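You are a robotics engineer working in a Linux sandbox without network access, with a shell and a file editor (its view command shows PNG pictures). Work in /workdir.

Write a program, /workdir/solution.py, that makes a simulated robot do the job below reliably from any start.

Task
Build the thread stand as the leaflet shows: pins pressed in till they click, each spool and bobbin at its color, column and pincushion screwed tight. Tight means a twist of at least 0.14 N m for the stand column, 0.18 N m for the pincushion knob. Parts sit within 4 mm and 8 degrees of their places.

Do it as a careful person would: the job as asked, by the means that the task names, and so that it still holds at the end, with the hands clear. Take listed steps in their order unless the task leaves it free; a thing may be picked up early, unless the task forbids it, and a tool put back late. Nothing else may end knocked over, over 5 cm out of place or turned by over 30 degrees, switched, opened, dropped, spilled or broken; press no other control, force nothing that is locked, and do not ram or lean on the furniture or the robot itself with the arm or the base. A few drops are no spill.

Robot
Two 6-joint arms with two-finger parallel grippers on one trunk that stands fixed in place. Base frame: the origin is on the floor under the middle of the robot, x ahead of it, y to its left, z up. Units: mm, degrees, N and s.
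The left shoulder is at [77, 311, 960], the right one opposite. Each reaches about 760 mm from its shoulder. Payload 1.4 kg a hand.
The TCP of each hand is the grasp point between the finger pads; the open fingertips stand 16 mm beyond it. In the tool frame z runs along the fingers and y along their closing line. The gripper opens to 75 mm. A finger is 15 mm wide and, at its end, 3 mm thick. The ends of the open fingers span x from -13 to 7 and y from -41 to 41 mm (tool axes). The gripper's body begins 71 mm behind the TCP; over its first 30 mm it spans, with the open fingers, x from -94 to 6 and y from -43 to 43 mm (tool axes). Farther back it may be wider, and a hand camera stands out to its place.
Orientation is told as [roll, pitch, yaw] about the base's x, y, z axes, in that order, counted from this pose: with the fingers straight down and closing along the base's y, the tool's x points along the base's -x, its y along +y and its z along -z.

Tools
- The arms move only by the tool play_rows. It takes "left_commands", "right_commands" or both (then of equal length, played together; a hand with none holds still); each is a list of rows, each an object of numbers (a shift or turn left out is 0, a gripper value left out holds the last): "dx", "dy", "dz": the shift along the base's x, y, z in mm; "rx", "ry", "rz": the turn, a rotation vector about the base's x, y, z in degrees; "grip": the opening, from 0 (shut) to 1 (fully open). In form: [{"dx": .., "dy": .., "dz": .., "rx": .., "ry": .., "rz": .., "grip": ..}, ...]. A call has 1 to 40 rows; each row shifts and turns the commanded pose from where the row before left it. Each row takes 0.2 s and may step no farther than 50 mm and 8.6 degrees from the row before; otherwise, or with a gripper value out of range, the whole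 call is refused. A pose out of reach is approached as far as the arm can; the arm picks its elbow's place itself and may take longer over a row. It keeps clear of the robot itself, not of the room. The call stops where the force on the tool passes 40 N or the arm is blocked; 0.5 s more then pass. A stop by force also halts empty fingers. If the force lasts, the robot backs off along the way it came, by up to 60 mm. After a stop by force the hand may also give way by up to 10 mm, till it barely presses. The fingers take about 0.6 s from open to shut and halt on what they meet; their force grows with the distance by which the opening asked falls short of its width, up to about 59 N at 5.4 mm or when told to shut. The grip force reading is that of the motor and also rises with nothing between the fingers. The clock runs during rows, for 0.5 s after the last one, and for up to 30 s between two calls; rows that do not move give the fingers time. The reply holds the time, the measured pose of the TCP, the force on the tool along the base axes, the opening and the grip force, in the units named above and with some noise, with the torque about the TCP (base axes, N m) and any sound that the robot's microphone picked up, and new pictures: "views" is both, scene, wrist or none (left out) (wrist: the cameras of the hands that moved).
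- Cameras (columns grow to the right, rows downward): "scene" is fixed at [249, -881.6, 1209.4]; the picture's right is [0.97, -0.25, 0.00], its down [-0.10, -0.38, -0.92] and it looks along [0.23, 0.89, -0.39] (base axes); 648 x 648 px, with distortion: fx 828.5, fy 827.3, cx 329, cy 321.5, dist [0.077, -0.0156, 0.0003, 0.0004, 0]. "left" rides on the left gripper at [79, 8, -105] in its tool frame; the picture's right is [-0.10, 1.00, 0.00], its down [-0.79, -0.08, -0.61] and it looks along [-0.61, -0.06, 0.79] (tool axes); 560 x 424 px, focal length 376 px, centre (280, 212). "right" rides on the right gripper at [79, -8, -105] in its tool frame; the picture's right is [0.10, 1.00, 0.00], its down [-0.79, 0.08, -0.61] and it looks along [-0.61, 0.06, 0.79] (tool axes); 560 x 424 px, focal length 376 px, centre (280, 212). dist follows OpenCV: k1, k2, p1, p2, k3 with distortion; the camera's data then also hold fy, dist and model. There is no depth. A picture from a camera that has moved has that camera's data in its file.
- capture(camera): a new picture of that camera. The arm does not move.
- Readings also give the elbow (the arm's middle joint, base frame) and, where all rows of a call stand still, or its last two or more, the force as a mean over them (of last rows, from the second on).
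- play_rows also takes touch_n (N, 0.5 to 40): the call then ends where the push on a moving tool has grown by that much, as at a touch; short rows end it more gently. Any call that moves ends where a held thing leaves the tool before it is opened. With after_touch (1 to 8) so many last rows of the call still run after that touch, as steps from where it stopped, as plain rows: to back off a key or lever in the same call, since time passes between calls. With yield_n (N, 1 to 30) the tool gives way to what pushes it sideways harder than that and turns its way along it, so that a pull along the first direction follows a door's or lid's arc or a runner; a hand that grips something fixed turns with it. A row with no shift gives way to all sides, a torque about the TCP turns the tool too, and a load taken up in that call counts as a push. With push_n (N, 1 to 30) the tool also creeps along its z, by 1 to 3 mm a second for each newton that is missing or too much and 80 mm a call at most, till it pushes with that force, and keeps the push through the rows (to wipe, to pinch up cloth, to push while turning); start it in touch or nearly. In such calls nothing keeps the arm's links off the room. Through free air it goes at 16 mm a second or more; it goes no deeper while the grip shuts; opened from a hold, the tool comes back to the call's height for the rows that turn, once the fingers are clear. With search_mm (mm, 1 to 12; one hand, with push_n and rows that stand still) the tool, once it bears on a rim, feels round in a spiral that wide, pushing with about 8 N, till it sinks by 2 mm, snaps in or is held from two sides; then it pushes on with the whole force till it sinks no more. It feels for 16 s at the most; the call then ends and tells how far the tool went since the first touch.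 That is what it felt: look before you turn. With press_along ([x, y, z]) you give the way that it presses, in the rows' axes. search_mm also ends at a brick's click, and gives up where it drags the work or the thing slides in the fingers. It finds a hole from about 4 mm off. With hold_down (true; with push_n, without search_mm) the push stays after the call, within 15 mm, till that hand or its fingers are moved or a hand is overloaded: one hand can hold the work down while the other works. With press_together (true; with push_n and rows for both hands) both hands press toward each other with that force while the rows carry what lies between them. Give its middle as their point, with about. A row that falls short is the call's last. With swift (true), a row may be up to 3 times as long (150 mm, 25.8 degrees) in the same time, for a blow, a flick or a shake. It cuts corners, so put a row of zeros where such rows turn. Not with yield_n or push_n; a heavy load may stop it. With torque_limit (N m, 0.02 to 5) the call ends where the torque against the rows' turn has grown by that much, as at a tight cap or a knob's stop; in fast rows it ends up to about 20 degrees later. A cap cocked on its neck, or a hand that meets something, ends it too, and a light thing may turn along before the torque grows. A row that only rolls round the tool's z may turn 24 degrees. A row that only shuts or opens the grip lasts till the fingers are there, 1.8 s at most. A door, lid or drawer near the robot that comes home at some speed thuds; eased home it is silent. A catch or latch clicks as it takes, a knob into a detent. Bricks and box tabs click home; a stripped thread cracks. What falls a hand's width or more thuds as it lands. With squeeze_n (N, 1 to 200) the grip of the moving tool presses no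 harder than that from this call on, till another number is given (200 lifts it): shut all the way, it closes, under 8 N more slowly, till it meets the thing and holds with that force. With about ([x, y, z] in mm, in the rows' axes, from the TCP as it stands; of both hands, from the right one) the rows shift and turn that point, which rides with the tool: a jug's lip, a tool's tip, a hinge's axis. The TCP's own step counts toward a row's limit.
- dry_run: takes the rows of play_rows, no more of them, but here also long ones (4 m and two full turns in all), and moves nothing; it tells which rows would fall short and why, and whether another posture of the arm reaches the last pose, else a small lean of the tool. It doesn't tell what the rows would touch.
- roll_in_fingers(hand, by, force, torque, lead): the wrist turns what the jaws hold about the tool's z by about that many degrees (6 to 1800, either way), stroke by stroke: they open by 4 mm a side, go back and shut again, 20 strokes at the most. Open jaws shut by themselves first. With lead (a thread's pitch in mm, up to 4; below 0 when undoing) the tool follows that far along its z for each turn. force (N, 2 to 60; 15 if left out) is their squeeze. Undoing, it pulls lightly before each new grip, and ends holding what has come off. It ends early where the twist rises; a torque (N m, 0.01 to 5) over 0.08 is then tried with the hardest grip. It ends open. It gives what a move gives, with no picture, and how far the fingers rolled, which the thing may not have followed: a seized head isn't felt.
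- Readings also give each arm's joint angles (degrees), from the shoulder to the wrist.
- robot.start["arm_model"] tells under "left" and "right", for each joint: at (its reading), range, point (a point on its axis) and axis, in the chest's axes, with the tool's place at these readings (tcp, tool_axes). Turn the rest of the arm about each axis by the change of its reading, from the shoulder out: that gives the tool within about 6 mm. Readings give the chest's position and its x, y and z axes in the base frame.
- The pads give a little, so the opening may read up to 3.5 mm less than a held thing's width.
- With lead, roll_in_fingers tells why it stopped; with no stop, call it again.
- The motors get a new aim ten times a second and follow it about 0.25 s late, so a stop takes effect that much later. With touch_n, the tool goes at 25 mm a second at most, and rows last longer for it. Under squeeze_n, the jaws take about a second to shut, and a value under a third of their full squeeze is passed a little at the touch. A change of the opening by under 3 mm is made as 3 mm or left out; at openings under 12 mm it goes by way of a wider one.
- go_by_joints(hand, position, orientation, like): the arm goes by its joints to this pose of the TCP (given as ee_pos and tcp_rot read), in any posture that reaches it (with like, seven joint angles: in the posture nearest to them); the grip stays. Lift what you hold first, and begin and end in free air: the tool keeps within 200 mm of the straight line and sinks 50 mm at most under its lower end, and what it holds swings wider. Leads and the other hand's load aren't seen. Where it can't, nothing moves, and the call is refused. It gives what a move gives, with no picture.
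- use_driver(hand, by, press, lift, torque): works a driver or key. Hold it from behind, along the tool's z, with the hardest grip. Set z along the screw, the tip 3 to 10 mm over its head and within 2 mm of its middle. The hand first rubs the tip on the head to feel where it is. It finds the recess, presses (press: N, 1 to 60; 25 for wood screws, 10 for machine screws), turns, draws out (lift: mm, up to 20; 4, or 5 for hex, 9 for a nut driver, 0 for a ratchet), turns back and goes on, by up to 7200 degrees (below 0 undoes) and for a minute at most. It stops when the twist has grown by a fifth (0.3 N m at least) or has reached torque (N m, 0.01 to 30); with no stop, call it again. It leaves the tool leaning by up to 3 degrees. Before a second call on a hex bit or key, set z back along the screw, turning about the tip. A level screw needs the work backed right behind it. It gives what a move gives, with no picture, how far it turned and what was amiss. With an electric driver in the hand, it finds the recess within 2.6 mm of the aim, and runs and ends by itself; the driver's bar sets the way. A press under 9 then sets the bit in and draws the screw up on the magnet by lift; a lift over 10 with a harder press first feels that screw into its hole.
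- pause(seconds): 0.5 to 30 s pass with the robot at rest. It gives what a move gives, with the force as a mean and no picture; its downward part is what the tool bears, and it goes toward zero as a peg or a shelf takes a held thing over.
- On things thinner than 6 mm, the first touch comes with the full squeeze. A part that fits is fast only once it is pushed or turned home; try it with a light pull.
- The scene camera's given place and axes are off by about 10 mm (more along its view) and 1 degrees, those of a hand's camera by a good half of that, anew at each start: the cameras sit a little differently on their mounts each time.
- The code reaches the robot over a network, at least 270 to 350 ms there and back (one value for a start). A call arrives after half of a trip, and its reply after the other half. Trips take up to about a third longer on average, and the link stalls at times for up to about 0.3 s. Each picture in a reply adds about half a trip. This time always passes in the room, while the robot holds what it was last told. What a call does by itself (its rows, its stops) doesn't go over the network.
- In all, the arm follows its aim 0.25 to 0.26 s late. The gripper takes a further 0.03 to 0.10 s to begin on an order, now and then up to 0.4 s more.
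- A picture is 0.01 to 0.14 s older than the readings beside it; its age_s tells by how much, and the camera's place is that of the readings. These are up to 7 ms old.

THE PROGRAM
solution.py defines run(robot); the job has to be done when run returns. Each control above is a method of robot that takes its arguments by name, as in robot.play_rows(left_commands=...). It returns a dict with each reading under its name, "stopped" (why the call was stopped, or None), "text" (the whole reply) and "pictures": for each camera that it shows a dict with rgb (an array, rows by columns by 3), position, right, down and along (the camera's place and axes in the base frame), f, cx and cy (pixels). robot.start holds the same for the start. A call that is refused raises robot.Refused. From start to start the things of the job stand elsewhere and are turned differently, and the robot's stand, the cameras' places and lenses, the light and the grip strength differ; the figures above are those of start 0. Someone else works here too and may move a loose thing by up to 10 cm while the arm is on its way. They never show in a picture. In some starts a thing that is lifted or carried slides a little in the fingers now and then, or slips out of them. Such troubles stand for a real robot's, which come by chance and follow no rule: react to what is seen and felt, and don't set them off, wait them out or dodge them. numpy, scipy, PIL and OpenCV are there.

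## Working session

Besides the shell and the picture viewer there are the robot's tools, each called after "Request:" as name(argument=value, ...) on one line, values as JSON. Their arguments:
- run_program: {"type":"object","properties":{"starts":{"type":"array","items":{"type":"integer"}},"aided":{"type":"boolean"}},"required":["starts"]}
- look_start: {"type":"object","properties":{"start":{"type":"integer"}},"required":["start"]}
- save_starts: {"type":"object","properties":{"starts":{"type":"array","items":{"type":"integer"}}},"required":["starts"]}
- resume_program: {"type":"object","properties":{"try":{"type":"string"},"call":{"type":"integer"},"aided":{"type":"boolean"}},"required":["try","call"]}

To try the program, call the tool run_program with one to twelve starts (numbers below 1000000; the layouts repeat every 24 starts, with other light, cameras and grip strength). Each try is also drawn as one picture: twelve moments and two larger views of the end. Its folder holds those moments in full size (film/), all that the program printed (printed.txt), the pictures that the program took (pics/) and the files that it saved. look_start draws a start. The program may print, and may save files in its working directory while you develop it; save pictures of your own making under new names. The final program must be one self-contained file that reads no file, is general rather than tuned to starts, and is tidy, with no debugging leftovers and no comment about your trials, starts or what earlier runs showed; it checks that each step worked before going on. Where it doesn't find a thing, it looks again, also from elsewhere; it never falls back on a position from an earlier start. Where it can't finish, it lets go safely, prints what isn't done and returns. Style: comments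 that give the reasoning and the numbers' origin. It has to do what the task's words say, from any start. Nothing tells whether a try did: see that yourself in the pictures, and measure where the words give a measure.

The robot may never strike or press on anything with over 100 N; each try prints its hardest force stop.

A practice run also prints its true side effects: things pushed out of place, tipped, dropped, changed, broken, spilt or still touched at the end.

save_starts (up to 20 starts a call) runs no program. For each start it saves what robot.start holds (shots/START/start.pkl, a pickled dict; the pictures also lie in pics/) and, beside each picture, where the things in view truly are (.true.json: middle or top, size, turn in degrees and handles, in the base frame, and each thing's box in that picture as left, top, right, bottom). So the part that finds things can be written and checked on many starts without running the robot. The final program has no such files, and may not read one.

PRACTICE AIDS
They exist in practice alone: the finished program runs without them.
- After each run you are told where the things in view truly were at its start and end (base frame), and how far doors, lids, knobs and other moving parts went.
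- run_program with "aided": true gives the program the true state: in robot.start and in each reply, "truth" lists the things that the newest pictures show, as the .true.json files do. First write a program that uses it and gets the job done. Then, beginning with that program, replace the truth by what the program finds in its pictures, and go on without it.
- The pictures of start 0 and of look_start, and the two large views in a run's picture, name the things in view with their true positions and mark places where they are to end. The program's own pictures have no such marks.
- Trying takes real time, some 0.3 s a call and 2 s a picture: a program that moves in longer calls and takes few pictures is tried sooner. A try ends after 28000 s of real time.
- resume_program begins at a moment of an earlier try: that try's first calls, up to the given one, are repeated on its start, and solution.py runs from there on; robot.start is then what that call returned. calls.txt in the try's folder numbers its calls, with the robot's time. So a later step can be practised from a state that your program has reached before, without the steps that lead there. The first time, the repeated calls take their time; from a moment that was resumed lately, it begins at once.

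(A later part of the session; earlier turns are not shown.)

```bash
cd /workdir; cat src/10* src/20* src/30*
```

```text
import copy
import functools
import itertools
import math

import cv2
import numpy as np
from scipy.ndimage import map_coordinates
from scipy.optimize import least_squares
from scipy.spatial.transform import Rotation

# ---------------------------------------------------------------------------
# Geometry. Lengths are in mm and angles in radians. A pose is a pair (p, R).
# ---------------------------------------------------------------------------

DEG = math.pi / 180
UP = np.array([0.0, 0.0, 1.0])


class Trouble(Exception):
    """A step did not work; the caller may look again and try anew."""


def rot_x(a):
    c, s = math.cos(a), math.sin(a)
    return np.array([[1, 0, 0], [0, c, -s], [0, s, c]])


def rot_y(a):
    c, s = math.cos(a), math.sin(a)
    return np.array([[c, 0, s], [0, 1, 0], [-s, 0, c]])


def rot_z(a):
    c, s = math.cos(a), math.sin(a)
    return np.array([[c, -s, 0], [s, c, 0], [0, 0, 1]])


def norm(v):
    return math.sqrt(float(np.dot(v, v)))


def unit(v):
    return np.asarray(v, float) / max(norm(v), 1e-12)


def cross(a, b):
    return np.array([a[1] * b[2] - a[2] * b[1], a[2] * b[0] - a[0] * b[2], a[0] * b[1] - a[1] * b[0]])


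def turn(v):
    """The rotation matrix of a rotation vector."""
    a = norm(v)
    if a < 1e-12:
        return np.eye(3)
    x, y, z = v[0] / a, v[1] / a, v[2] / a
    k = np.array([[0, -z, y], [z, 0, -x], [-y, x, 0]])
    return np.eye(3) + math.sin(a) * k + (1 - math.cos(a)) * k @ k


def turn_of(R):
    """The rotation vector of a rotation matrix."""
    v = np.array([R[2, 1] - R[1, 2], R[0, 2] - R[2, 0], R[1, 0] - R[0, 1]]) / 2
    s, c = norm(v), (R[0, 0] + R[1, 1] + R[2, 2] - 1) / 2
    if c < -0.99:
        return Rotation.from_matrix(R).as_rotvec()
    return v if s < 1e-12 else v * (math.atan2(s, c) / s)


def angle(a, b):
    return math.atan2(norm(cross(a, b)), float(np.dot(a, b)))


def swing(a, b):
    """The least rotation that takes direction a to direction b."""
    return turn(unit(cross(a, b)) * angle(a, b))


def across(axis):
    """Two unit vectors square to an axis and to each other."""
    u = unit(cross(axis, UP if abs(axis[2]) < 0.9 else np.array([0.0, -1.0, 0.0])))
    return u, cross(axis, u)


def heading(a):
    return np.array([math.cos(a), math.sin(a), 0.0])


def wrap(a):
    return (a + math.pi) % (2 * math.pi) - math.pi


def at_height(p, z):
    return np.array([p[0], p[1], float(z)])


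def apart(a, b):
    """Distance on the table, heights aside."""
    return math.hypot(a[0] - b[0], a[1] - b[1])


# ---------------------------------------------------------------------------
# Kinematics. Link lengths and joint ranges are those of robot.start["arm_model"].
# The joints are: yaw, shoulder, elbow, wrist pitch, wrist yaw, roll. Signs are
# chosen so that the same formulas serve both arms.
# ---------------------------------------------------------------------------

FINGERS_DOWN = np.diag([-1.0, 1.0, -1.0])
FLANGE = np.array([[0.0, 0.0, 1.0], [0.0, 1.0, 0.0], [-1.0, 0.0, 0.0]])
SHOULDER_OUT, UPPER_ARM, FOREARM, FOREARM_RISE, WRIST = 20.0, 264.0, 245.0, 60.0, 74.0
WRIST_TO_TCP = np.array([44.0, 0.0, 166.3])
# Planning stays some degrees inside the ranges, since commands lead the joints by their
# friction, and well off the stretched elbow (at 14 degrees), where the arm wobbles.
JOINT_LOW = np.array([-120, -80, 40, -83, -80, -113]) * DEG
JOINT_HIGH = np.array([120, 110, 168, 84, 80, 113]) * DEG


def forward(root, q):
    """Pose of the TCP for joint angles q of the arm that stands at root."""
    yaw = rot_z(q[0])
    fore = q[1] + q[2] - math.pi / 2
    pitch = fore + q[3]
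    out = (SHOULDER_OUT + UPPER_ARM * math.sin(q[1]) + FOREARM * math.cos(fore)
           + FOREARM_RISE * math.sin(fore) + WRIST * math.cos(pitch))
    up = (UPPER_ARM * math.cos(q[1]) - FOREARM * math.sin(fore)
          + FOREARM_RISE * math.cos(fore) - WRIST * math.sin(pitch))
    R = yaw @ rot_y(pitch) @ rot_z(q[4]) @ rot_x(q[5]) @ FLANGE
    return root + yaw[:, 0] * out + UP * up + R @ WRIST_TO_TCP, R


def inverse(root, p, R):
    """Joint angles (elbow up) for a pose of the TCP, or None if it is too far."""
    w = p - R @ WRIST_TO_TCP - root
    yaw = math.atan2(w[1], w[0])
    m = rot_z(-yaw) @ R @ FLANGE.T
    pitch = wrap(math.atan2(-m[2, 0], m[0, 0]) - math.pi / 2) + math.pi / 2
    out = math.hypot(w[0], w[1]) - SHOULDER_OUT - WRIST * math.cos(pitch)
    up = w[2] + WRIST * math.sin(pitch)
    fore = math.hypot(FOREARM, FOREARM_RISE)
    k = (out * out + up * up - UPPER_ARM ** 2 - fore ** 2) / (2 * UPPER_ARM * fore)
    if abs(k) > 1:
        return None
    bend = math.acos(k)
    shoulder = math.atan2(out, up) - math.atan2(fore * math.sin(bend), UPPER_ARM + fore * k)
    elbow = bend + math.atan2(FOREARM_RISE, FOREARM)
    return np.array([yaw, shoulder, elbow, pitch - (shoulder + elbow - math.pi / 2),
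                     math.asin(max(-1.0, min(1.0, m[1, 0]))), math.atan2(-m[1, 2], m[1, 1])])


def jacobian(q):
    """Shift (mm) and turn of the TCP for a radian of each joint."""
    p, R = forward(np.zeros(3), q)
    columns = []
    for step in np.eye(6) * 1e-5:
        p1, R1 = forward(np.zeros(3), q + step)
        columns.append(np.r_[p1 - p, turn_of(R1 @ R.T)] / 1e-5)
    return np.array(columns).T


def tool_rotation(azimuth, tilt, roll=0.0):
    """Fingers down, then leaning their tips by tilt toward the given azimuth."""
    return rot_z(azimuth) @ rot_y(-tilt) @ rot_z(roll) @ FINGERS_DOWN


# ---------------------------------------------------------------------------
# The hand's shape, in the tool frame. The task gives the finger ends and the
# body; the rest is measured from pictures that one hand took of the other.
# ---------------------------------------------------------------------------

FULL_OPENING = 75.0
# Cuts through a finger: z, from x, to x, and its thickness at these two ends.
FINGER_CUTS = np.array([(16, -6, 6, 3, 3.5), (1, -20, 6, 4, 6), (-9, -26, 6, 5, 8),
                        (-22, -34, 6, 8, 14), (-43, -51, 6, 14, 23), (-50, -64, 6, 17, 26),
                        (-64, -92, 6, 20, 26)], float)
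# The corner of a finger's end that the camera sees as its apex (x, y beyond the pad, z).
FINGER_APEX = np.array([5.5, 2.3, 16.0])
# The carriage that the fingers ride on begins here (x, z).
CARRIAGE_EDGE = (12.0, -71.0)
# Boxes round the body, the wrist, the camera (of either hand) and its rod.
HAND_BOXES = np.array([[(-96, -46, -170), (12, 46, -69)], [(-118, -50, -270), (0, 50, -160)],
                       [(72, -21, -133), (104, 21, -101)], [(-20, -15, -124), (80, 15, -106)]], float)
# The camera is a cube of 24 mm that leans within its box.
CAMERA_CORNERS = [(x, y, z) for x, z in ((71, -115), (90, -100), (105, -119)) for y in (-21, 21)]


def finger_corners(cut, opening, side):
    z, back, front, thin, thick = cut
    corners = np.array([(back, 0, z), (front, 0, z), (back, thin, z), (front, thick, z)])
    return (corners + [0, opening / 2, 0]) * [1, side, 1]


@functools.lru_cache(None)
def hand_corners(opening):
    """The points of the hand that come lowest, however it leans."""
    fingers = [finger_corners(cut, opening, side) for cut in FINGER_CUTS for side in (-1, 1)]
    return np.vstack(fingers + [list(itertools.product(*box.T)) for box in HAND_BOXES[:2]] + [CAMERA_CORNERS])


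def hand_distance(points, opening):
    """About how far points (tool frame) are from the hand; below 0 inside."""
    x, y, z = points.T
    depths, backs, _, _, thicknesses = FINGER_CUTS[::-1].T
    beyond = abs(y) - opening / 2
    # The factors allow for the slant of the finger's back and outer face.
    gaps = [np.array([np.maximum(0.75 * (np.interp(z, depths, backs) - x), x - 6),
                      np.maximum(-beyond, 0.92 * (beyond - np.interp(z, depths, thicknesses))),
                      np.maximum(z - 16, -70 - z)])]
    gaps += [np.maximum(low - points, points - high).T for low, high in HAND_BOXES]
    gaps = np.array(gaps)
    return (np.sqrt((np.maximum(gaps, 0) ** 2).sum(1)) + np.minimum(gaps.max(1), 0)).min(0)


def camera_mount(sign):
    """Place and axes (right, down, along) of a hand's camera as the task gives them."""
    along = unit([-0.6092, -0.0597 * sign, 0.7908])
    right = unit([-0.0974 * sign, 0.9953, 0.0])
    down = unit(cross(along, right))
    return np.array([79.0, 8.0 * sign, -105.0]), np.array([cross(down, along), down, along]).T


# ---------------------------------------------------------------------------
# The arms
# ---------------------------------------------------------------------------

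# What lies between an arm's readings and its true pose, with the value that is
# expected and its spread. The task tells of some mm and 2 to 6 degrees in all,
# and of about 5 mm and 0.6 degrees for the camera's mount.
OFFSETS, BACKLASH, SAG = slice(0, 6), slice(6, 12), slice(12, 15)
FOOT_SHIFT, FOOT_TURN, LENS_SHIFT, LENS_TURN = (slice(i, i + 3) for i in (15, 18, 21, 24))
ERROR_MEAN = np.r_[np.zeros(6), np.array([-.15, -.06, -.02, -.04, -.11, -.1, .45, -.5, .2]) * DEG,
                   np.zeros(12)]
ERROR_SPREAD = np.r_[np.array([2, 2, 2, 4, 4, 4] + [.06] * 6 + [.3] * 3) * DEG,
                     [12] * 3, [.7 * DEG] * 3, [6] * 3, [.6 * DEG] * 3]
# A joint sticks till its command leads it by about this much, backward and forward.
FRICTION_LEAD = np.array([[-.45, -1.9, -1.1, -.8, -.8, -.8], [.45, 1.4, .7, .8, .8, .8]]) * DEG
# N mm for each radian that a command leads beyond that, from pressing on the table.
STIFFNESS = np.array([80, 80, 80, 20, 10, 10]) * 1000.0
# How far each joint moves the fingers (mm per radian), roughly.
LEVERS = np.array([500, 520, 400, 230, 170, 60.0])
ROW_KEYS = ("dx", "dy", "dz", "rx", "ry", "rz")


def gravity_levers(q):
    """How far out the weight hangs from shoulder, elbow and wrist, about 1 at full reach."""
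    fore = q[1] + q[2] - math.pi / 2
    level = math.cos(fore + q[3])
    elbow = FOREARM * math.cos(fore) + FOREARM_RISE * math.sin(fore) + WRIST * level
    wrist = (WRIST + 130 * math.cos(q[4])) * level
    return np.array([(UPPER_ARM * math.sin(q[1]) + elbow) / 400, elbow / 400, wrist / 200])


class Arm:
    """One arm. Poses are true ones, as far as `errors` has been calibrated."""

    def __init__(self, robot, side):
        self.robot, self.side = robot, side
        self.sign = 1 if side == "left" else -1
        self.root = np.array([60.0, 300.0 * self.sign, 960.0])
        self.mount = camera_mount(self.sign)
        self.errors = ERROR_MEAN.copy()
        self.lead = FRICTION_LEAD.copy()
        # `held` is the part between the fingers, in the tool frame.
        self.white, self.held, self.clicked = None, None, False
        self.read(robot.start)
        self.command = self.motors.copy()

    # -- Readings and poses

    def read(self, reply):
        """The joints are worked out from the TCP's reading, which has finer steps than theirs."""
        roll, pitch, yaw = np.array(reply[self.side + "_tcp_rot"]) * DEG
        R = rot_z(yaw) @ rot_y(pitch) @ rot_x(roll) @ FINGERS_DOWN
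        self.motors = inverse(self.root, np.array(reply[self.side + "_ee_pos"]), R)
        self.opening = reply[self.side + "_gripper_width"]
        self.reply = reply
        self.clicked |= "snap" in str(reply.get("heard"))

    @property
    def going(self):
        """Which way each motor presses on its link, from -1 to 1."""
        return np.tanh((self.command - self.motors) / (0.15 * DEG))

    @property
    def q(self):
        """The links' angles: they trail the motors by their backlash."""
        return self.motors + self.errors[BACKLASH] * self.going

    def pose_at(self, q, errors=None):
        e = self.errors if errors is None else errors
        true = q + e[OFFSETS]
        true[1:4] += e[SAG] * gravity_levers(true)
        p, R = forward(np.zeros(3), true)
        foot = turn(e[FOOT_TURN])
        return self.root + e[FOOT_SHIFT] + foot @ p, foot @ R

    def pose(self):
        return self.pose_at(self.q)

    def lens(self, errors=None):
        """The camera's pose in the tool frame."""
        e = self.errors if errors is None else errors
        return self.mount[0] + e[LENS_SHIFT], turn(e[LENS_TURN]) @ self.mount[1]

    def joints_for(self, p, R, spare=0.0):
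        """Link angles for a true pose, or None if they pass the planning range by more than `spare`."""
        e = self.errors
        foot = turn(-e[FOOT_TURN])
        q = inverse(np.zeros(3), foot @ (p - self.root - e[FOOT_SHIFT]), foot @ R)
        if q is None:
            return None
        q[1:4] -= e[SAG] * gravity_levers(q)
        q -= e[OFFSETS]
        return q if (q > JOINT_LOW - spare).all() and (q < JOINT_HIGH + spare).all() else None

    # -- Moves

    def send(self, commands, **options):
        """Play joint commands as rows, split where a row would pass 50 mm or 8.6 degrees."""
        rows, last = [], self.command
        p, R = forward(self.root, last)
        for command in commands:
            p1, R1 = forward(self.root, command)
            parts = int(max(norm(p1 - p) / 45, norm(turn_of(R1 @ R.T)) / (7.8 * DEG))) + 1
            for part in range(1, parts + 1):
                between = last + (command - last) * part / parts
                p1, R1 = forward(self.root, between)
                step = np.r_[p1 - p, turn_of(R1 @ R.T) / DEG]
                rows.append((dict(zip(ROW_KEYS, step.tolist())), between))
                p, R = p1, R1
            last = command
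        for first in range(0, len(rows), 40):
            chunk = rows[first:first + 40]
            self.read(self.robot.play_rows(**{self.side + "_commands": [r for r, _ in chunk]}, **options))
            self.command = chunk[-1][1]
            short = [value for key, value in self.reply.items() if "out of reach" in key]
            if self.reply["stopped"] or short:
                why = self.reply["stopped"] or short[0]
                self.take_hold()
                raise Trouble(f"the {self.side} arm was stopped: {why}")

    def take_hold(self):
        """After a stop the commanded pose is unknown, so it is set anew where the arm is."""
        held = self.motors
        self.read(self.robot.go_by_joints(hand=self.side, position=self.reply[self.side + "_ee_pos"],
                                          orientation=self.reply[self.side + "_tcp_rot"]))
        self.command = held

    def follow(self, goals, slack=0.6, free=True, **options):
        """Pass through link angles, a row each, with every joint led by its friction.

        A joint that is within `slack` mm of its goal is left standing. In free air
        the lead that each joint ends with is kept for the next move.
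        """
        at, command, commands = self.q, self.command, []
        going, moved = np.zeros(6), np.zeros(6)
        for goal in goals:
            off = goal - at
            moving = (abs(off) * LEVERS > slack) | (off * going > 0)
            moved = np.where(moving & (off * going < 0), 0, moved) + off * moving
            going = np.where(moving, np.sign(off), going)
            at = np.where(moving, goal, at)
            lead = np.where(going > 0, self.lead[1], self.lead[0]) - self.errors[BACKLASH] * going
            command = np.where(moving, goal + lead, command)
            commands.append(command)
        self.send(commands + [command], **options)
        if free:
            lead = self.command - self.motors
            for j in np.flatnonzero(abs(moved) > 0.5 * DEG):
                k = int(going[j] > 0)
                self.lead[k, j] += 0.4 * np.clip(lead[j] - self.lead[k, j], -0.6 * DEG, 0.6 * DEG)

    def line(self, p, R, speed, **options):
        """Go straight to a pose."""
        here, turned = self.pose()
        swung = turn_of(R @ turned.T)
        shares = np.linspace(0, 1, int(norm(p - here) / 15 + norm(swung) / 0.15) + 2)[1:]
        goals = [self.joints_for(here + (p - here) * s, turn(swung * s) @ turned, spare=4 * DEG) for s in shares]
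        if any(goal is None for goal in goals):
            raise Trouble(f"the {self.side} arm cannot go straight there")
        self.follow(paced([self.q] + goals, speed), **options)

    def press_lead(self, q, force):
        """How far the command has to lead for the hand to press with a force."""
        return jacobian(q)[:3].T @ force / STIFFNESS

    def relax(self):
        """Stop pressing: bring the command back within the joints' friction."""
        middle = self.lead.mean(0)
        lead = np.clip(self.command - self.motors, *(middle + 0.6 * (self.lead - middle)))
        self.send([(self.command + self.motors + lead) / 2, self.motors + lead])

    def sink(self, way, force):
        """Lower the hand `way` mm, or till it bears on something with about that force.

        The shoulder does it alone, since it is the one joint that starts without a jerk.
        """
        lever = -jacobian(self.q)[2, 1]
        goal, most, extra = self.pose()[0][2] - way, force * lever / STIFFNESS[1], 0.0
        for _ in range(10):
            height, command = self.pose()[0][2], self.command.copy()
            if height < goal + 0.7:
                return
            step = min((height - goal) / lever + extra, most)
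            command[1] = self.motors[1] + self.lead[1, 1] + step
            self.send([command - [0, step * share, 0, 0, 0, 0] for share in (0.7, 0.35, 0, 0)])
            if height - self.pose()[0][2] < 0.5:
                if step == most:
                    return
                extra += 0.35 * DEG

    def view(self):
        """The picture that came with the last reply, or else a new one."""
        if self.side not in self.reply["pictures"]:
            self.send([self.command], views="wrist")
        return View(self, self.reply["pictures"][self.side])

    def grip(self, opening, **options):
        row = {"grip": float(np.clip(opening / FULL_OPENING, 0, 1))}
        self.read(self.robot.play_rows(**{self.side + "_commands": [row]}, **options))

    def settle(self, p, R, within=0.6, point=np.zeros(3), loose=None, tries=10):
        """Nudge the joints till a point of the hand (tool frame) is that near its place.

        Joints break loose with a jump, so each nudge starts gently and grows only while
        its joint stays stuck. Along the direction `loose`, four times the miss will do.
        """
        weights = np.diag([1, 1, 1, 35, 35, 35.0])
        if loose is not None:
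            weights[:3, :3] -= 0.75 * np.outer(loose, loose)
        middle, half = self.lead.mean(0), np.ptp(self.lead, axis=0) / 2
        effort = np.full(6, 0.85)
        for attempt in range(tries + 1):
            q, (here, turned) = self.q, self.pose()
            miss = weights @ np.r_[p + R @ point - here - turned @ point, turn_of(R @ turned.T)]
            if attempt == tries or norm(miss) < within:
                return norm(miss)
            slopes = jacobian(q)
            slopes[:3] += np.cross(slopes[3:].T, turned @ point).T
            slopes = weights @ slopes
            step = np.linalg.solve(slopes.T @ slopes + 50 ** 2 * np.eye(6), slopes.T @ miss)
            needed = abs(step) * np.linalg.norm(slopes, axis=0) > within / 2.2
            way = np.where(needed, np.sign(step), np.sign(self.command - self.motors - middle))
            command = q + middle + way * (half * np.where(needed, effort, 0.5) - self.errors[BACKLASH])
            self.send([command + 0.8 * step * needed] * 2)
            share = (self.q - q) / np.where(needed, step, 1)
            effort = np.clip(effort + needed * np.where(share < 0.35, 0.12, -0.12 * (share > 1.4)), 0.5, 1.5)


def paced(corners, speed):
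    """Rows along a line of joint angles, at up to `speed` mm a second, easing in and out."""
    corners = np.array(corners)
    poses = [forward(np.zeros(3), q) for q in corners]
    # A turn counts as the way of a point 250 mm off its axis.
    ways = [max(norm(b[0] - a[0]), 250 * norm(turn_of(b[1] @ a[1].T)), 200 * abs(step).max(), 1e-6)
            for a, b, step in zip(poses, poses[1:], np.diff(corners, axis=0))]
    along = np.r_[0, np.cumsum(ways)]
    row = 0.2 * speed
    count = 1
    while True:
        ease = np.minimum(0.35 * np.arange(1, count + 1), 0.12 * np.arange(count, 0, -1) ** 1.5)
        steps = np.minimum(row, ease * max(row, 20))
        if steps.sum() >= along[-1]:
            break
        count += 1
    marks = np.cumsum(steps) * along[-1] / steps.sum()
    return list(np.array([np.interp(marks, along, joint) for joint in corners.T]).T)
```

```bash
cd /workdir; cat src/40* src/50* src/55*
```

```text
# ---------------------------------------------------------------------------
# Pictures
# ---------------------------------------------------------------------------

(RED, YELLOW, GREEN, BLUE, PURPLE, TEAL, PINK,
 WOOD, BOARD, BRASS, PALE, DARK, GREY_SPOT, WARM_SPOT, HIDDEN) = (1 << i for i in range(15))
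# Hue (degrees), saturation and brightness of each material, with the table as white.
MATERIALS = {RED: (350, 16, .5, 1, .12, 9), YELLOW: (41, 62, .5, 1, .2, 9),
             GREEN: (85, 155, .28, 1, .1, 9), BLUE: (205, 238, .36, 1, .1, 9),
             PURPLE: (252, 310, .28, 1, .1, 9), TEAL: (160, 200, .2, 1, .1, 9),
             PINK: (322, 354, .3, .72, .15, 9), WOOD: (20, 36, .38, .8, .18, 9),
             BOARD: (30, 44, .2, .47, .4, 9), BRASS: (28, 60, .56, 1, .1, 9),
             PALE: (0, 360, 0, .2, .35, 9), DARK: (0, 360, 0, 1, 0, .33)}


class View:
    """A picture from a hand camera, with the arm's readings when it was taken."""

    def __init__(self, arm, picture):
        self.arm, self.opening = arm, arm.opening
        self.motors, self.going = arm.motors, arm.going
        self.f, self.centre = picture["f"], np.array([picture["cx"], picture["cy"]]) - 0.5
        self.image = self.balanced(picture["rgb"])
        hue, saturation, value = cv2.split(cv2.cvtColor(cv2.GaussianBlur(self.image, (0, 0), 0.7),
                                                        cv2.COLOR_RGB2HSV))
        self.labels = np.zeros(hue.shape, np.uint16)
        for bit, (h0, h1, s0, s1, v0, v1) in MATERIALS.items():
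            in_hue = (hue >= h0) & (hue <= h1) if h0 < h1 else (hue >= h0) | (hue <= h1)
            self.labels[in_hue & (saturation >= s0) & (saturation <= s1) & (value >= v0) & (value <= v1)] |= bit
        self.mark_spots(hue, saturation, value)
        self.bars = self.edge_maps()
        self.place()

    def mark_spots(self, hue, saturation, value):
        """Bare metal has no steady colour, but it stands out from what is round it."""
        small = np.clip(self.image[::2, ::2] * 170, 0, 255).astype(np.uint8)
        contrast = self.image - cv2.resize(cv2.medianBlur(small, 25), hue.shape[::-1]) / np.float32(170)
        grey = ((saturation < 0.12) & (value > 0.6)).astype(np.float32)
        table = (cv2.blur(grey * value, (61, 61)) + 0.05) / (cv2.blur(grey, (61, 61)) + 0.05)
        unlike_table = (abs(value - table) > 0.13) | (saturation > 0.1)
        self.labels[(abs(contrast).max(2) > 0.11) & (saturation < 0.25) & unlike_table] |= GREY_SPOT
        self.labels[(contrast[..., 2] < -0.12) & (saturation > 0.35) & (hue > 25) & (hue < 60)] |= WARM_SPOT

    def edge_maps(self):
        """How clearly an edge runs through each pixel (0 to 255), for 8 directions of its normal."""
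        soft = cv2.GaussianBlur(self.image, (0, 0), 0.9)
        x, y = cv2.Sobel(soft, -1, 1, 0) / 8, cv2.Sobel(soft, -1, 0, 1) / 8
        plain, slanted = (x * x - y * y).sum(2), 2 * (x * y).sum(2)
        slopes = np.sqrt(np.maximum([plain * math.cos(a) + slanted * math.sin(a)
                                     for a in np.arange(8) * math.pi / 4], 0))
        # The grain of a picture gives slopes of up to about 0.008.
        slopes = np.maximum(slopes - 0.008, 0)
        return (255 * slopes / (slopes + 0.025)).astype(np.uint8)

    def balanced(self, rgb):
        """Scale the channels so that the table, which is bright and nearly grey, is 1."""
        some = rgb[::4, ::4].reshape(-1, 3).astype(np.float32) + 1
        some = some[some[:, 1] > 0.55 * np.percentile(some[:, 1], 90)]
        red, blue = np.log(some[:, [0, 2]] / some[:, 1:2]).T
        grey = some[(abs(red) < 0.2) & (blue > -0.27) & (blue < 0.25)]
        if len(grey) > 1200 or self.arm.white is None:
            self.arm.white = np.median(grey if len(grey) else some, axis=0)
        return rgb.astype(np.float32) / self.arm.white

    def camera(self, errors):
        """The tool's and the camera's poses under a calibration."""
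        p, R = self.arm.pose_at(self.motors + errors[BACKLASH] * self.going, errors)
        shift, axes = self.arm.lens(errors)
        return (p, R), (p + R @ shift, R @ axes)

    def place(self):
        """Take up the arm's present calibration, and blank out the hand and the border."""
        self.tool, (self.eye, self.axes) = self.camera(self.arm.errors)
        p, R = self.tool
        hand = np.zeros(self.labels.shape, np.uint8)
        pieces = [np.vstack([finger_corners(cut, self.opening, side) for cut in pair])
                  for side in (-1, 1) for pair in zip(FINGER_CUTS, FINGER_CUTS[1:])]
        x, z = CARRIAGE_EDGE
        pieces.append(np.array([(x, y, depth) for y in (-80, 80) for depth in (z, -110)]))
        for piece in pieces:
            hull = cv2.convexHull(self.project(p + piece @ R.T).round().astype(np.int32))
            cv2.fillConvexPoly(hand, hull, 1)
        hand[[0, -1]] = hand[:, [0, -1]] = 1
        self.labels &= HIDDEN - 1
        self.labels[cv2.dilate(hand, np.ones((5, 5), np.uint8)) > 0] |= HIDDEN

    def project(self, points):
        local = (points - self.eye) @ self.axes
        return local[..., :2] / np.maximum(local[..., 2:], 1.0) * self.f + self.centre

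    def labels_at(self, pixels):
        rows, columns = self.labels.shape
        return self.labels[np.clip(pixels[..., 1] + 0.5, 0, rows - 1).astype(int),
                           np.clip(pixels[..., 0] + 0.5, 0, columns - 1).astype(int)]

    def trace(self, outline):
        """An outline's pixels and outward normals.

        An outline holds points, their tangents, a way into the material on one side,
        that material, and the one on the other side (0: any other).
        """
        points, tangents, inward = outline[:3]
        pixels = self.project(points)
        along = self.project(points + 0.1 * tangents) - pixels
        normals = along[:, ::-1] * [1, -1] / (np.hypot(*along.T)[:, None] + 1e-9)
        normals[((self.project(points + 0.1 * inward) - pixels) * normals).sum(1) > 0] *= -1
        return pixels, normals

    def match(self, outline, shifts):
        """For each shift in pixels, how well each point of an outline agrees with the picture.

        An edge with the right material inside counts up to 1, a bare spot -0.25, and
        a point out of sight nothing.
        """
        pixels, normals = self.trace(outline)
        rows, columns = self.labels.shape
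        spots = pixels[:, None] + shifts
        u, v = np.clip(spots + 0.5, 0, [columns - 1, rows - 1]).astype(int).transpose(2, 0, 1)
        direction = np.round(np.arctan2(normals[:, 1], normals[:, 0]) * 8 / math.pi).astype(int) % 8
        inner = self.labels_at(spots - 2 * normals[:, None]) & outline[3][:, None] > 0
        agreement = self.bars[direction[:, None], v, u] * np.where(inner, 1.25, 0.4) / 255 - 0.25
        return np.where(self.labels[v, u] & HIDDEN, 0, agreement)

    def edges(self, outline, reach):
        """Look for each point of an outline along its normal, up to `reach` pixels off.

        Returns which points are in sight, how sure each find is (0 to 1), the normals
        and the pixels found.
        """
        inner, outer = outline[3:]
        pixels, normals = self.trace(outline)
        # Half-pixel steps; 6 more at each end for telling the materials.
        offsets = np.arange(-2 * reach - 6, 2 * reach + 7) / 2
        lines = (pixels[:, None] + normals[:, None] * offsets[:, None]).astype(np.float32)
        colours = cv2.remap(self.image, lines, None, cv2.INTER_LINEAR, borderMode=cv2.BORDER_REPLICATE)
        labels = self.labels_at(lines)
        count = len(offsets) - 12

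        def share(mask, *shifts):
            return sum(mask[:, 6 + s:6 + s + count].astype(np.float32) for s in shifts) / len(shifts)

        is_inner = (labels & inner[:, None]) > 0
        is_outer = np.where(outer[:, None] > 0, (labels & outer[:, None]) > 0, ~is_inner)
        hidden = (labels & HIDDEN) > 0
        slope = np.zeros(labels.shape, np.float32)
        slope[:, 1:-1] = np.sqrt(((colours[:, 2:] - colours[:, :-2]) ** 2).sum(2))
        peaks = np.zeros_like(hidden)
        peaks[:, 1:-1] = (slope[:, 1:-1] >= slope[:, 2:]) & (slope[:, 1:-1] > slope[:, :-2])
        sure = share(peaks, 0) * np.clip(share(slope, 0) / 0.04 - 0.5, 0, 1) * (share(hidden, -2, 0, 2) == 0)
        sure *= 0.3 + 0.7 * share(is_inner, -3, -4, -6)
        merit = sure * np.sqrt(share(slope, 0)) * (0.4 + 0.6 * share(is_outer, 3, 4, 6))
        best = (merit * (1 - 0.5 * (offsets[6:-6] / reach) ** 2)).argmax(1)
        index = np.arange(len(pixels))
        # The edge lies at the middle of the slope's hump.
        near = best[:, None] + np.arange(3, 10)
        hump = np.maximum(slope[index[:, None], near] - 0.55 * slope[index, best + 6][:, None], 0) + 1e-9
        found_at = (hump * offsets[near]).sum(1) / hump.sum(1)
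        in_sight = ~hidden[:, len(offsets) // 2]
        return in_sight, in_sight * sure[index, best], normals, pixels + normals * found_at[:, None]


# ---------------------------------------------------------------------------
# The parts: all are turned shapes, so a profile tells what is seen of them
# from any side and how near a point is to them.
# ---------------------------------------------------------------------------

TABLE, BOARD_TOP, BASE_TOP = 750.0, 758.0, 770.0


class Shape:
    """A profile of (radius, height, material) runs from the axis at the foot round to the
    axis at the top. A material reaches from its corner to the next. The origin is at half height."""

    def __init__(self, name, profile, reversible=False):
        self.name, self.reversible = name, reversible
        corners = np.array([corner[:2] for corner in profile], float)
        self.radius, self.height = corners[:, 0].max(), corners[:, 1].max()
        self.size = math.hypot(self.radius, self.height / 2)
        self.corners = corners - [0, self.height / 2]
        self.materials = [corner[2] for corner in profile]
        self.runs = np.roll(self.corners, -1, axis=0) - self.corners
        self.lengths = np.hypot(*self.runs.T)
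        self.runs /= self.lengths[:, None]
        # Points on the surface, about 3 mm apart.
        rings = [corner + run * way for corner, run, length in zip(self.corners[:-1], self.runs, self.lengths)
                 for way in np.arange(0, length, 3)]
        self.surface = np.array([at_height(r * heading(a), z) for r, z in rings
                                 for a in np.linspace(0, 2 * math.pi, int(2 * r) + 1, endpoint=False)])
        # A table of signed distances in steps of 0.25 mm, to 12 mm outside the part.
        self.origin = np.array([0.0, -self.height / 2 - 12])
        solid = np.zeros((int(4 * self.height) + 97, int(4 * self.radius) + 49), np.uint8)
        cv2.fillPoly(solid, [np.round((self.corners - self.origin) * 4).astype(np.int32)], 1)
        self.distances = (cv2.distanceTransform(1 - solid, cv2.DIST_L2, 5)
                          - cv2.distanceTransform(solid, cv2.DIST_L2, 5)) / 4

    def distance(self, radius, height):
        rows, columns = self.distances.shape
        column, row = radius * 4 + 0.5, (height - self.origin[1]) * 4 + 0.5
        c, r = np.minimum(column, columns - 1), np.clip(row, 0, rows - 1)
        return self.distances[r.astype(int), c.astype(int)] + np.hypot(column - c, row - r) / 4

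    def rest_height(self, tilt):
        """How high the origin is when the shape touches the ground with its axis at this tilt."""
        return (self.corners[:, 0] * math.sin(tilt) - self.corners[:, 1] * math.cos(tilt)).max()

    def outline(self, eye, spacing):
        """The edges that an eye sees (both in the part's own frame), about `spacing` mm apart."""
        far, bearing = math.hypot(eye[0], eye[1]) + 1e-6, math.atan2(eye[1], eye[0])
        outward = self.runs[:, ::-1] * [1, -1]
        # A band faces the eye where gain * cos(angle from the eye's bearing) > level.
        gain = outward[:, 0] * far
        level = outward[:, 0] * self.corners[:, 0] - outward[:, 1] * (eye[2] - self.corners[:, 1])
        found = []
        for i, (r, z) in enumerate(self.corners):
            (dr, dz), (pr, pz) = self.runs[i], self.runs[i - 1]
            here, before = self.materials[i], self.materials[i - 1]
            if abs(level[i]) < abs(gain[i]) and outward[i, 0] > 0 and here:
                count = max(1, round(self.lengths[i] / spacing))
                way = (np.arange(count) + 0.5) * self.lengths[i] / count
                for side in (-1, 1):
                    a = side * math.acos(level[i] / gain[i])
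                    found += [(r + dr * s, z + dz * s, a, dr, 0, dz, -dz, 0, dr, here, 0) for s in way]
            if r < 1:
                continue
            bend = pr * dz - pz * dr
            crease = not here & before or abs(bend) > 0.8
            count = int(np.clip(2 * math.pi * r / spacing, 10, 90))
            for a in (np.arange(count) + 0.5) * 2 * math.pi / count:
                facing = gain[i] * math.cos(a) > level[i], gain[i - 1] * math.cos(a) > level[i - 1]
                if facing[0] and here and (crease if facing[1] else bend > 0):
                    found.append((r, z, a, 0, 1, 0, dr, 0, dz, here, before * facing[1]))
                elif facing[1] and before and (crease if facing[0] else bend > 0):
                    found.append((r, z, a, 0, 1, 0, -pr, 0, -pz, before, 0))
        rows = np.array(found).reshape(-1, 11)
        c, s = np.cos(rows[:, 2] + bearing), np.sin(rows[:, 2] + bearing)
        points = np.c_[rows[:, 0] * c, rows[:, 0] * s, rows[:, 1]]
        tangents, inward = (np.c_[v[:, 0] * c - v[:, 1] * s, v[:, 0] * s + v[:, 1] * c, v[:, 2]]
                            for v in (rows[:, 3:6], rows[:, 6:9]))
        # Drop what the part itself covers.
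        rays = eye - points
        rays /= np.linalg.norm(rays, axis=1)[:, None]
        probes = points[:, None] + rays[:, None] * np.geomspace(1, 2 * self.size, 24)[:, None]
        clear = self.distance(np.hypot(probes[..., 0], probes[..., 1]), probes[..., 2]).min(1) > -0.6
        return [a[clear] for a in (points, tangents, inward, rows[:, 9].astype(np.uint16),
                                   rows[:, 10].astype(np.uint16))]


# The base, as the leaflet shows it from above: clockwise from the peg, 60 degrees apart.
COLOURS = {"red": RED, "yellow": YELLOW, "green": GREEN, "blue": BLUE, "purple": PURPLE}
SITE_CIRCLE, DISC_RADIUS, DISC_RISE = 57.4, 18.4, 0.6
SITES = {name: SITE_CIRCLE * heading(-60 * DEG * i) for i, name in enumerate(["peg", *COLOURS])}


class BaseShape(Shape):
    """The base adds the rims of its coloured discs, which tell how it is turned, and the
    parts that stand on it. These are upright things in its own frame."""

    def __init__(self, parts=()):
        super().__init__("base", [(0, 0, 0), (82, 0.6, WOOD), (82, 20, WOOD), (0, 20, 0)])
        self.parts = list(parts)

    def outline(self, eye, spacing):
        pieces = [(None, super().outline(eye, 1.5 * spacing))]
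        count = int(np.clip(2 * math.pi * DISC_RADIUS / spacing, 16, 48))
        out = np.array([heading(a) for a in np.arange(count) * 2 * math.pi / count])
        for name, colour in COLOURS.items():
            middle = at_height(SITES[name], self.height / 2 + DISC_RISE)
            pieces.append((None, [middle + DISC_RADIUS * out, np.cross(UP, out), -out,
                                  np.full(count, colour, np.uint16), np.full(count, WOOD, np.uint16)]))
        for part in self.parts:
            points, *rest = part.shape.outline(eye - part.p, spacing)
            pieces.append((part, [part.p + points, *rest]))
        columns = [np.concatenate(column) for column in zip(*(piece for _, piece in pieces))]
        owners = np.concatenate([np.full(len(piece[0]), id(owner)) for owner, piece in pieces])
        clear = np.ones(len(owners), bool)
        for part in self.parts:
            clear &= (owners == id(part)) | ~part.covers(columns[0], eye)
        return [column[clear] for column in columns]


class Thing:
    """A shape at a pose; its axis points from its foot to its top."""

    def __init__(self, shape, p, R):
        self.shape, self.p, self.R = shape, np.array(p, float), R
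        self.support = self.evidence = self.in_sight = 0.0

    @property
    def axis(self):
        return self.R[:, 2]

    def at(self, height):
        """The point on the axis that far above the foot."""
        return self.p + self.axis * (height - self.shape.height / 2)

    def carried(self, p, R):
        """The thing after its frame has been put at a pose."""
        return Thing(self.shape, p + R @ self.p, R @ self.R)

    def relative(self, p, R):
        """The thing in the frame of a pose."""
        thing = copy.copy(self)
        thing.p, thing.R = (self.p - p) @ R, R.T @ self.R
        return thing

    def surface(self):
        return self.p + self.shape.surface @ self.R.T

    def distance(self, points):
        offset = points - self.p
        height = offset @ self.axis
        return self.shape.distance(np.sqrt(np.maximum((offset ** 2).sum(-1) - height ** 2, 0)), height)

    def outline(self, view, others=()):
        spacing = max(4 * norm(view.eye - self.p) / view.f, self.shape.size / 18)
        points, tangents, inward, inner, outer = self.shape.outline((view.eye - self.p) @ self.R, spacing)
        points = self.p + points @ self.R.T
        clear = np.ones(len(points), bool)
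        for other in others:
            if norm(other.p - self.p) > 1 or other.shape is not self.shape:
                clear &= ~other.covers(points, view.eye)
        return points[clear], tangents[clear] @ self.R.T, inward[clear] @ self.R.T, inner[clear], outer[clear]

    def covers(self, points, eye):
        """Which points the cylinder round this thing hides from an eye."""
        start, ray = (eye - self.p) @ self.R, (points - eye) @ self.R
        a = (ray[:, :2] ** 2).sum(1) + 1e-9
        middle = -ray[:, :2] @ start[:2] / a
        spread = middle ** 2 - (start[:2] @ start[:2] - self.shape.radius ** 2) / a
        half = np.sqrt(np.maximum(spread, 0))
        ends = (np.array([[-0.5], [0.5]]) * self.shape.height - start[2]) / (ray[:, 2] + 1e-9)
        enter, leave = np.maximum(middle - half, ends.min(0)), np.minimum(middle + half, ends.max(0))
        return (spread > 0) & (enter < np.minimum(leave, 0.985)) & (leave > 0)


def search(guess, views, spans, frame=np.eye(3), others=()):
    """Try a guessed thing at all places up to `spans` mm along the first two axes of frame.

    Returns it at the best one, with the agreement summed over its outline as evidence.
    """
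    step = max(1.7 * min(norm(view.eye - guess.p) / view.f for view in views), max(spans) / 22)
    a, b = (grid.ravel() for grid in np.meshgrid(*[np.arange(-int(s / step), int(s / step) + 1) for s in spans]))
    places = guess.p + step * (np.outer(a, frame[:, 0]) + np.outer(b, frame[:, 1]))
    total = np.zeros(len(places))
    for view in views:
        outline = guess.outline(view, others)
        skip = len(outline[0]) // 90 + 1
        shifts = view.project(places) - view.project(guess.p)
        total += skip * view.match([column[::skip] for column in outline], shifts).sum(0)
    best = (total - 0.1 * abs(total.max()) * (a * a + b * b) * (step / max(spans)) ** 2).argmax()
    thing = Thing(guess.shape, places[best], guess.R)
    thing.evidence = total[best]
    return thing


def fit(guess, views, shifts, turns, reaches=(4, 3, 2), frame=np.eye(3), others=(), pivot=None, start=None):
    """Move a guessed thing onto its edges in the pictures, and return it as a new one.

    shifts (mm) and turns (degrees) say how far off the guess may be along and about the
    axes of frame, at the point pivot. The result's support is the share of its outline
    that lies on edges, and its evidence the number of such points.
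    """
    thing = Thing(guess.shape, (start or guess).p, (start or guess).R)
    prior = np.zeros((6, 6))
    prior[:3, :3] = frame.T / np.array(shifts, float)[:, None]
    prior[3:, 3:] = frame.T / (np.array(turns, float)[:, None] * DEG)
    lever = np.zeros(3) if pivot is None else (pivot - guess.p) @ guess.R
    for reach in reaches:
        slopes, misses, sures, weights, in_sight = [np.zeros((0, 6))], [[]], [[]], [[]], 0
        for view in views:
            outline = thing.outline(view, others)
            if len(outline[0]) == 0:
                continue
            seen, sure, normals, pixels = view.edges(outline, reach)
            in_sight += seen.sum()
            points, sure, normals, pixels = (a[sure > 0] for a in (outline[0], sure, normals, pixels))
            # How each point's pixel moves along its normal as the point moves.
            local = (points - view.eye) @ view.axes
            slope = np.c_[normals, -(normals * local[:, :2]).sum(1) / local[:, 2]] * (view.f / local[:, 2:])
            slope = slope @ view.axes.T
            slopes.append(np.c_[slope, np.cross(points - thing.p - thing.R @ lever, slope)])
            misses.append(((pixels - view.project(points)) * normals).sum(1))
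            sures.append(sure)
            # Errors within a picture are related: it counts as 20 points of 0.4 pixels at most.
            weights.append(sure * min(1, 20 / max(sure.sum(), 1)) / 0.4 ** 2)
        slopes, misses, sures, weights = (np.concatenate(a) for a in (slopes, misses, sures, weights))
        anchor = thing.p + thing.R @ lever
        drift = prior @ np.r_[anchor - guess.p - guess.R @ lever, turn_of(thing.R @ guess.R.T)]
        left = misses
        for scale in (reach, reach / 2, reach / 3, reach / 3):
            weighted = slopes.T * (weights / (1 + (left / scale) ** 2) ** 2)
            step = np.linalg.solve(weighted @ slopes + prior.T @ prior, weighted @ misses - prior.T @ drift)
            left = misses - slopes @ step
        thing.R = turn(step[3:]) @ thing.R
        thing.p = anchor + step[:3] - thing.R @ lever
        thing.evidence = float(sures @ np.exp(-(left / 1.2) ** 2))
        thing.support, thing.in_sight = thing.evidence / max(in_sight, 1), in_sight
        if thing.evidence < 3:
            break
    return thing


def mirrored(lower_half, height):
    """The whole profile of a part that is alike at both ends."""
    materials = [corner[2] for corner in lower_half]
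    upper = zip(lower_half[::-1], materials[-2::-1] + [0])
    return lower_half + [(r, height - z, material) for (r, z, _), material in upper]


# The profiles are measured from close pictures. Bores count as dark spots.
METAL = GREY_SPOT | DARK
BASE = BaseShape()
STUD = Shape("base stud", [(0, 0, 0), (3.9, 0, BRASS), (3.9, 12, BRASS), (2.9, 13, BRASS), (0, 13, 0)])
PEG = Shape("peg", [(0, 0, 0), (5.5, 0, WOOD), (5.5, 12, WOOD), (3.5, 14, WOOD), (0, 14, 0)])
COLUMN = Shape("column", [(0, 0, DARK), (4.2, 0, WOOD), (12.4, 0, WOOD), (12.4, 12, WOOD), (10.3, 20, WOOD),
                          (10.3, 81, WOOD), (12.4, 89, WOOD), (12.4, 94, WOOD), (2.9, 94, BRASS),
                          (2.9, 107.8, BRASS), (1.7, 109, BRASS), (0, 109, 0)])
# A pin's end mirrors the colour of the disc that it nears.
GLOSS = BRASS | WOOD | DARK | RED | YELLOW | GREEN
PIN = Shape("pin", mirrored([(0, 0, GLOSS), (1.7, 0, GLOSS), (2.5, 0.8, GLOSS), (2.5, 12, BRASS)], 75), reversible=True)
SPOOLS = {name: Shape(name + " spool", mirrored(
    [(0, 0, DARK), (3.2, 0, PALE), (5.3, 0, colour), (11.1, 0, PALE), (13.5, 0, PALE), (13.5, 3.5, PALE),
     (12.3, 3.5, colour)], 45), reversible=True) for name, colour in COLOURS.items()}
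BOBBINS = {name: Shape(name + " bobbin", mirrored(
    [(0, 0, DARK), (3, 0, colour), (10, 0, colour), (10, 1, colour), (9.1, 1, colour)], 11.8),
    reversible=True) for name, colour in COLOURS.items()}
THIMBLE = Shape("thimble", [(0, 0, DARK), (7.8, 0, METAL), (9, 0, METAL), (7.6, 20.5, METAL), (6.2, 22, METAL),
                            (0, 22, 0)])
DISH = Shape("dish", [(0, 0, 0), (3.4, 0, TEAL), (37.3, 0, TEAL), (39, 14.6, TEAL), (35.4, 14.6, TEAL),
                      (35, 3.4, TEAL), (3.4, 3.4, 0), (0, 3.4, 0)])
CUSHION = Shape("pincushion", [(0, 0, DARK), (3.2, 0, WOOD), (11.8, 0, WOOD), (11.8, 20, WOOD),
                               (21.5, 20, WOOD | BOARD), (21.5, 31.5, PINK)]
                + [(22 * math.cos(a), 37.3 + 14 * math.sin(a), PINK) for a in np.arange(0, 91, 15) * DEG])
```

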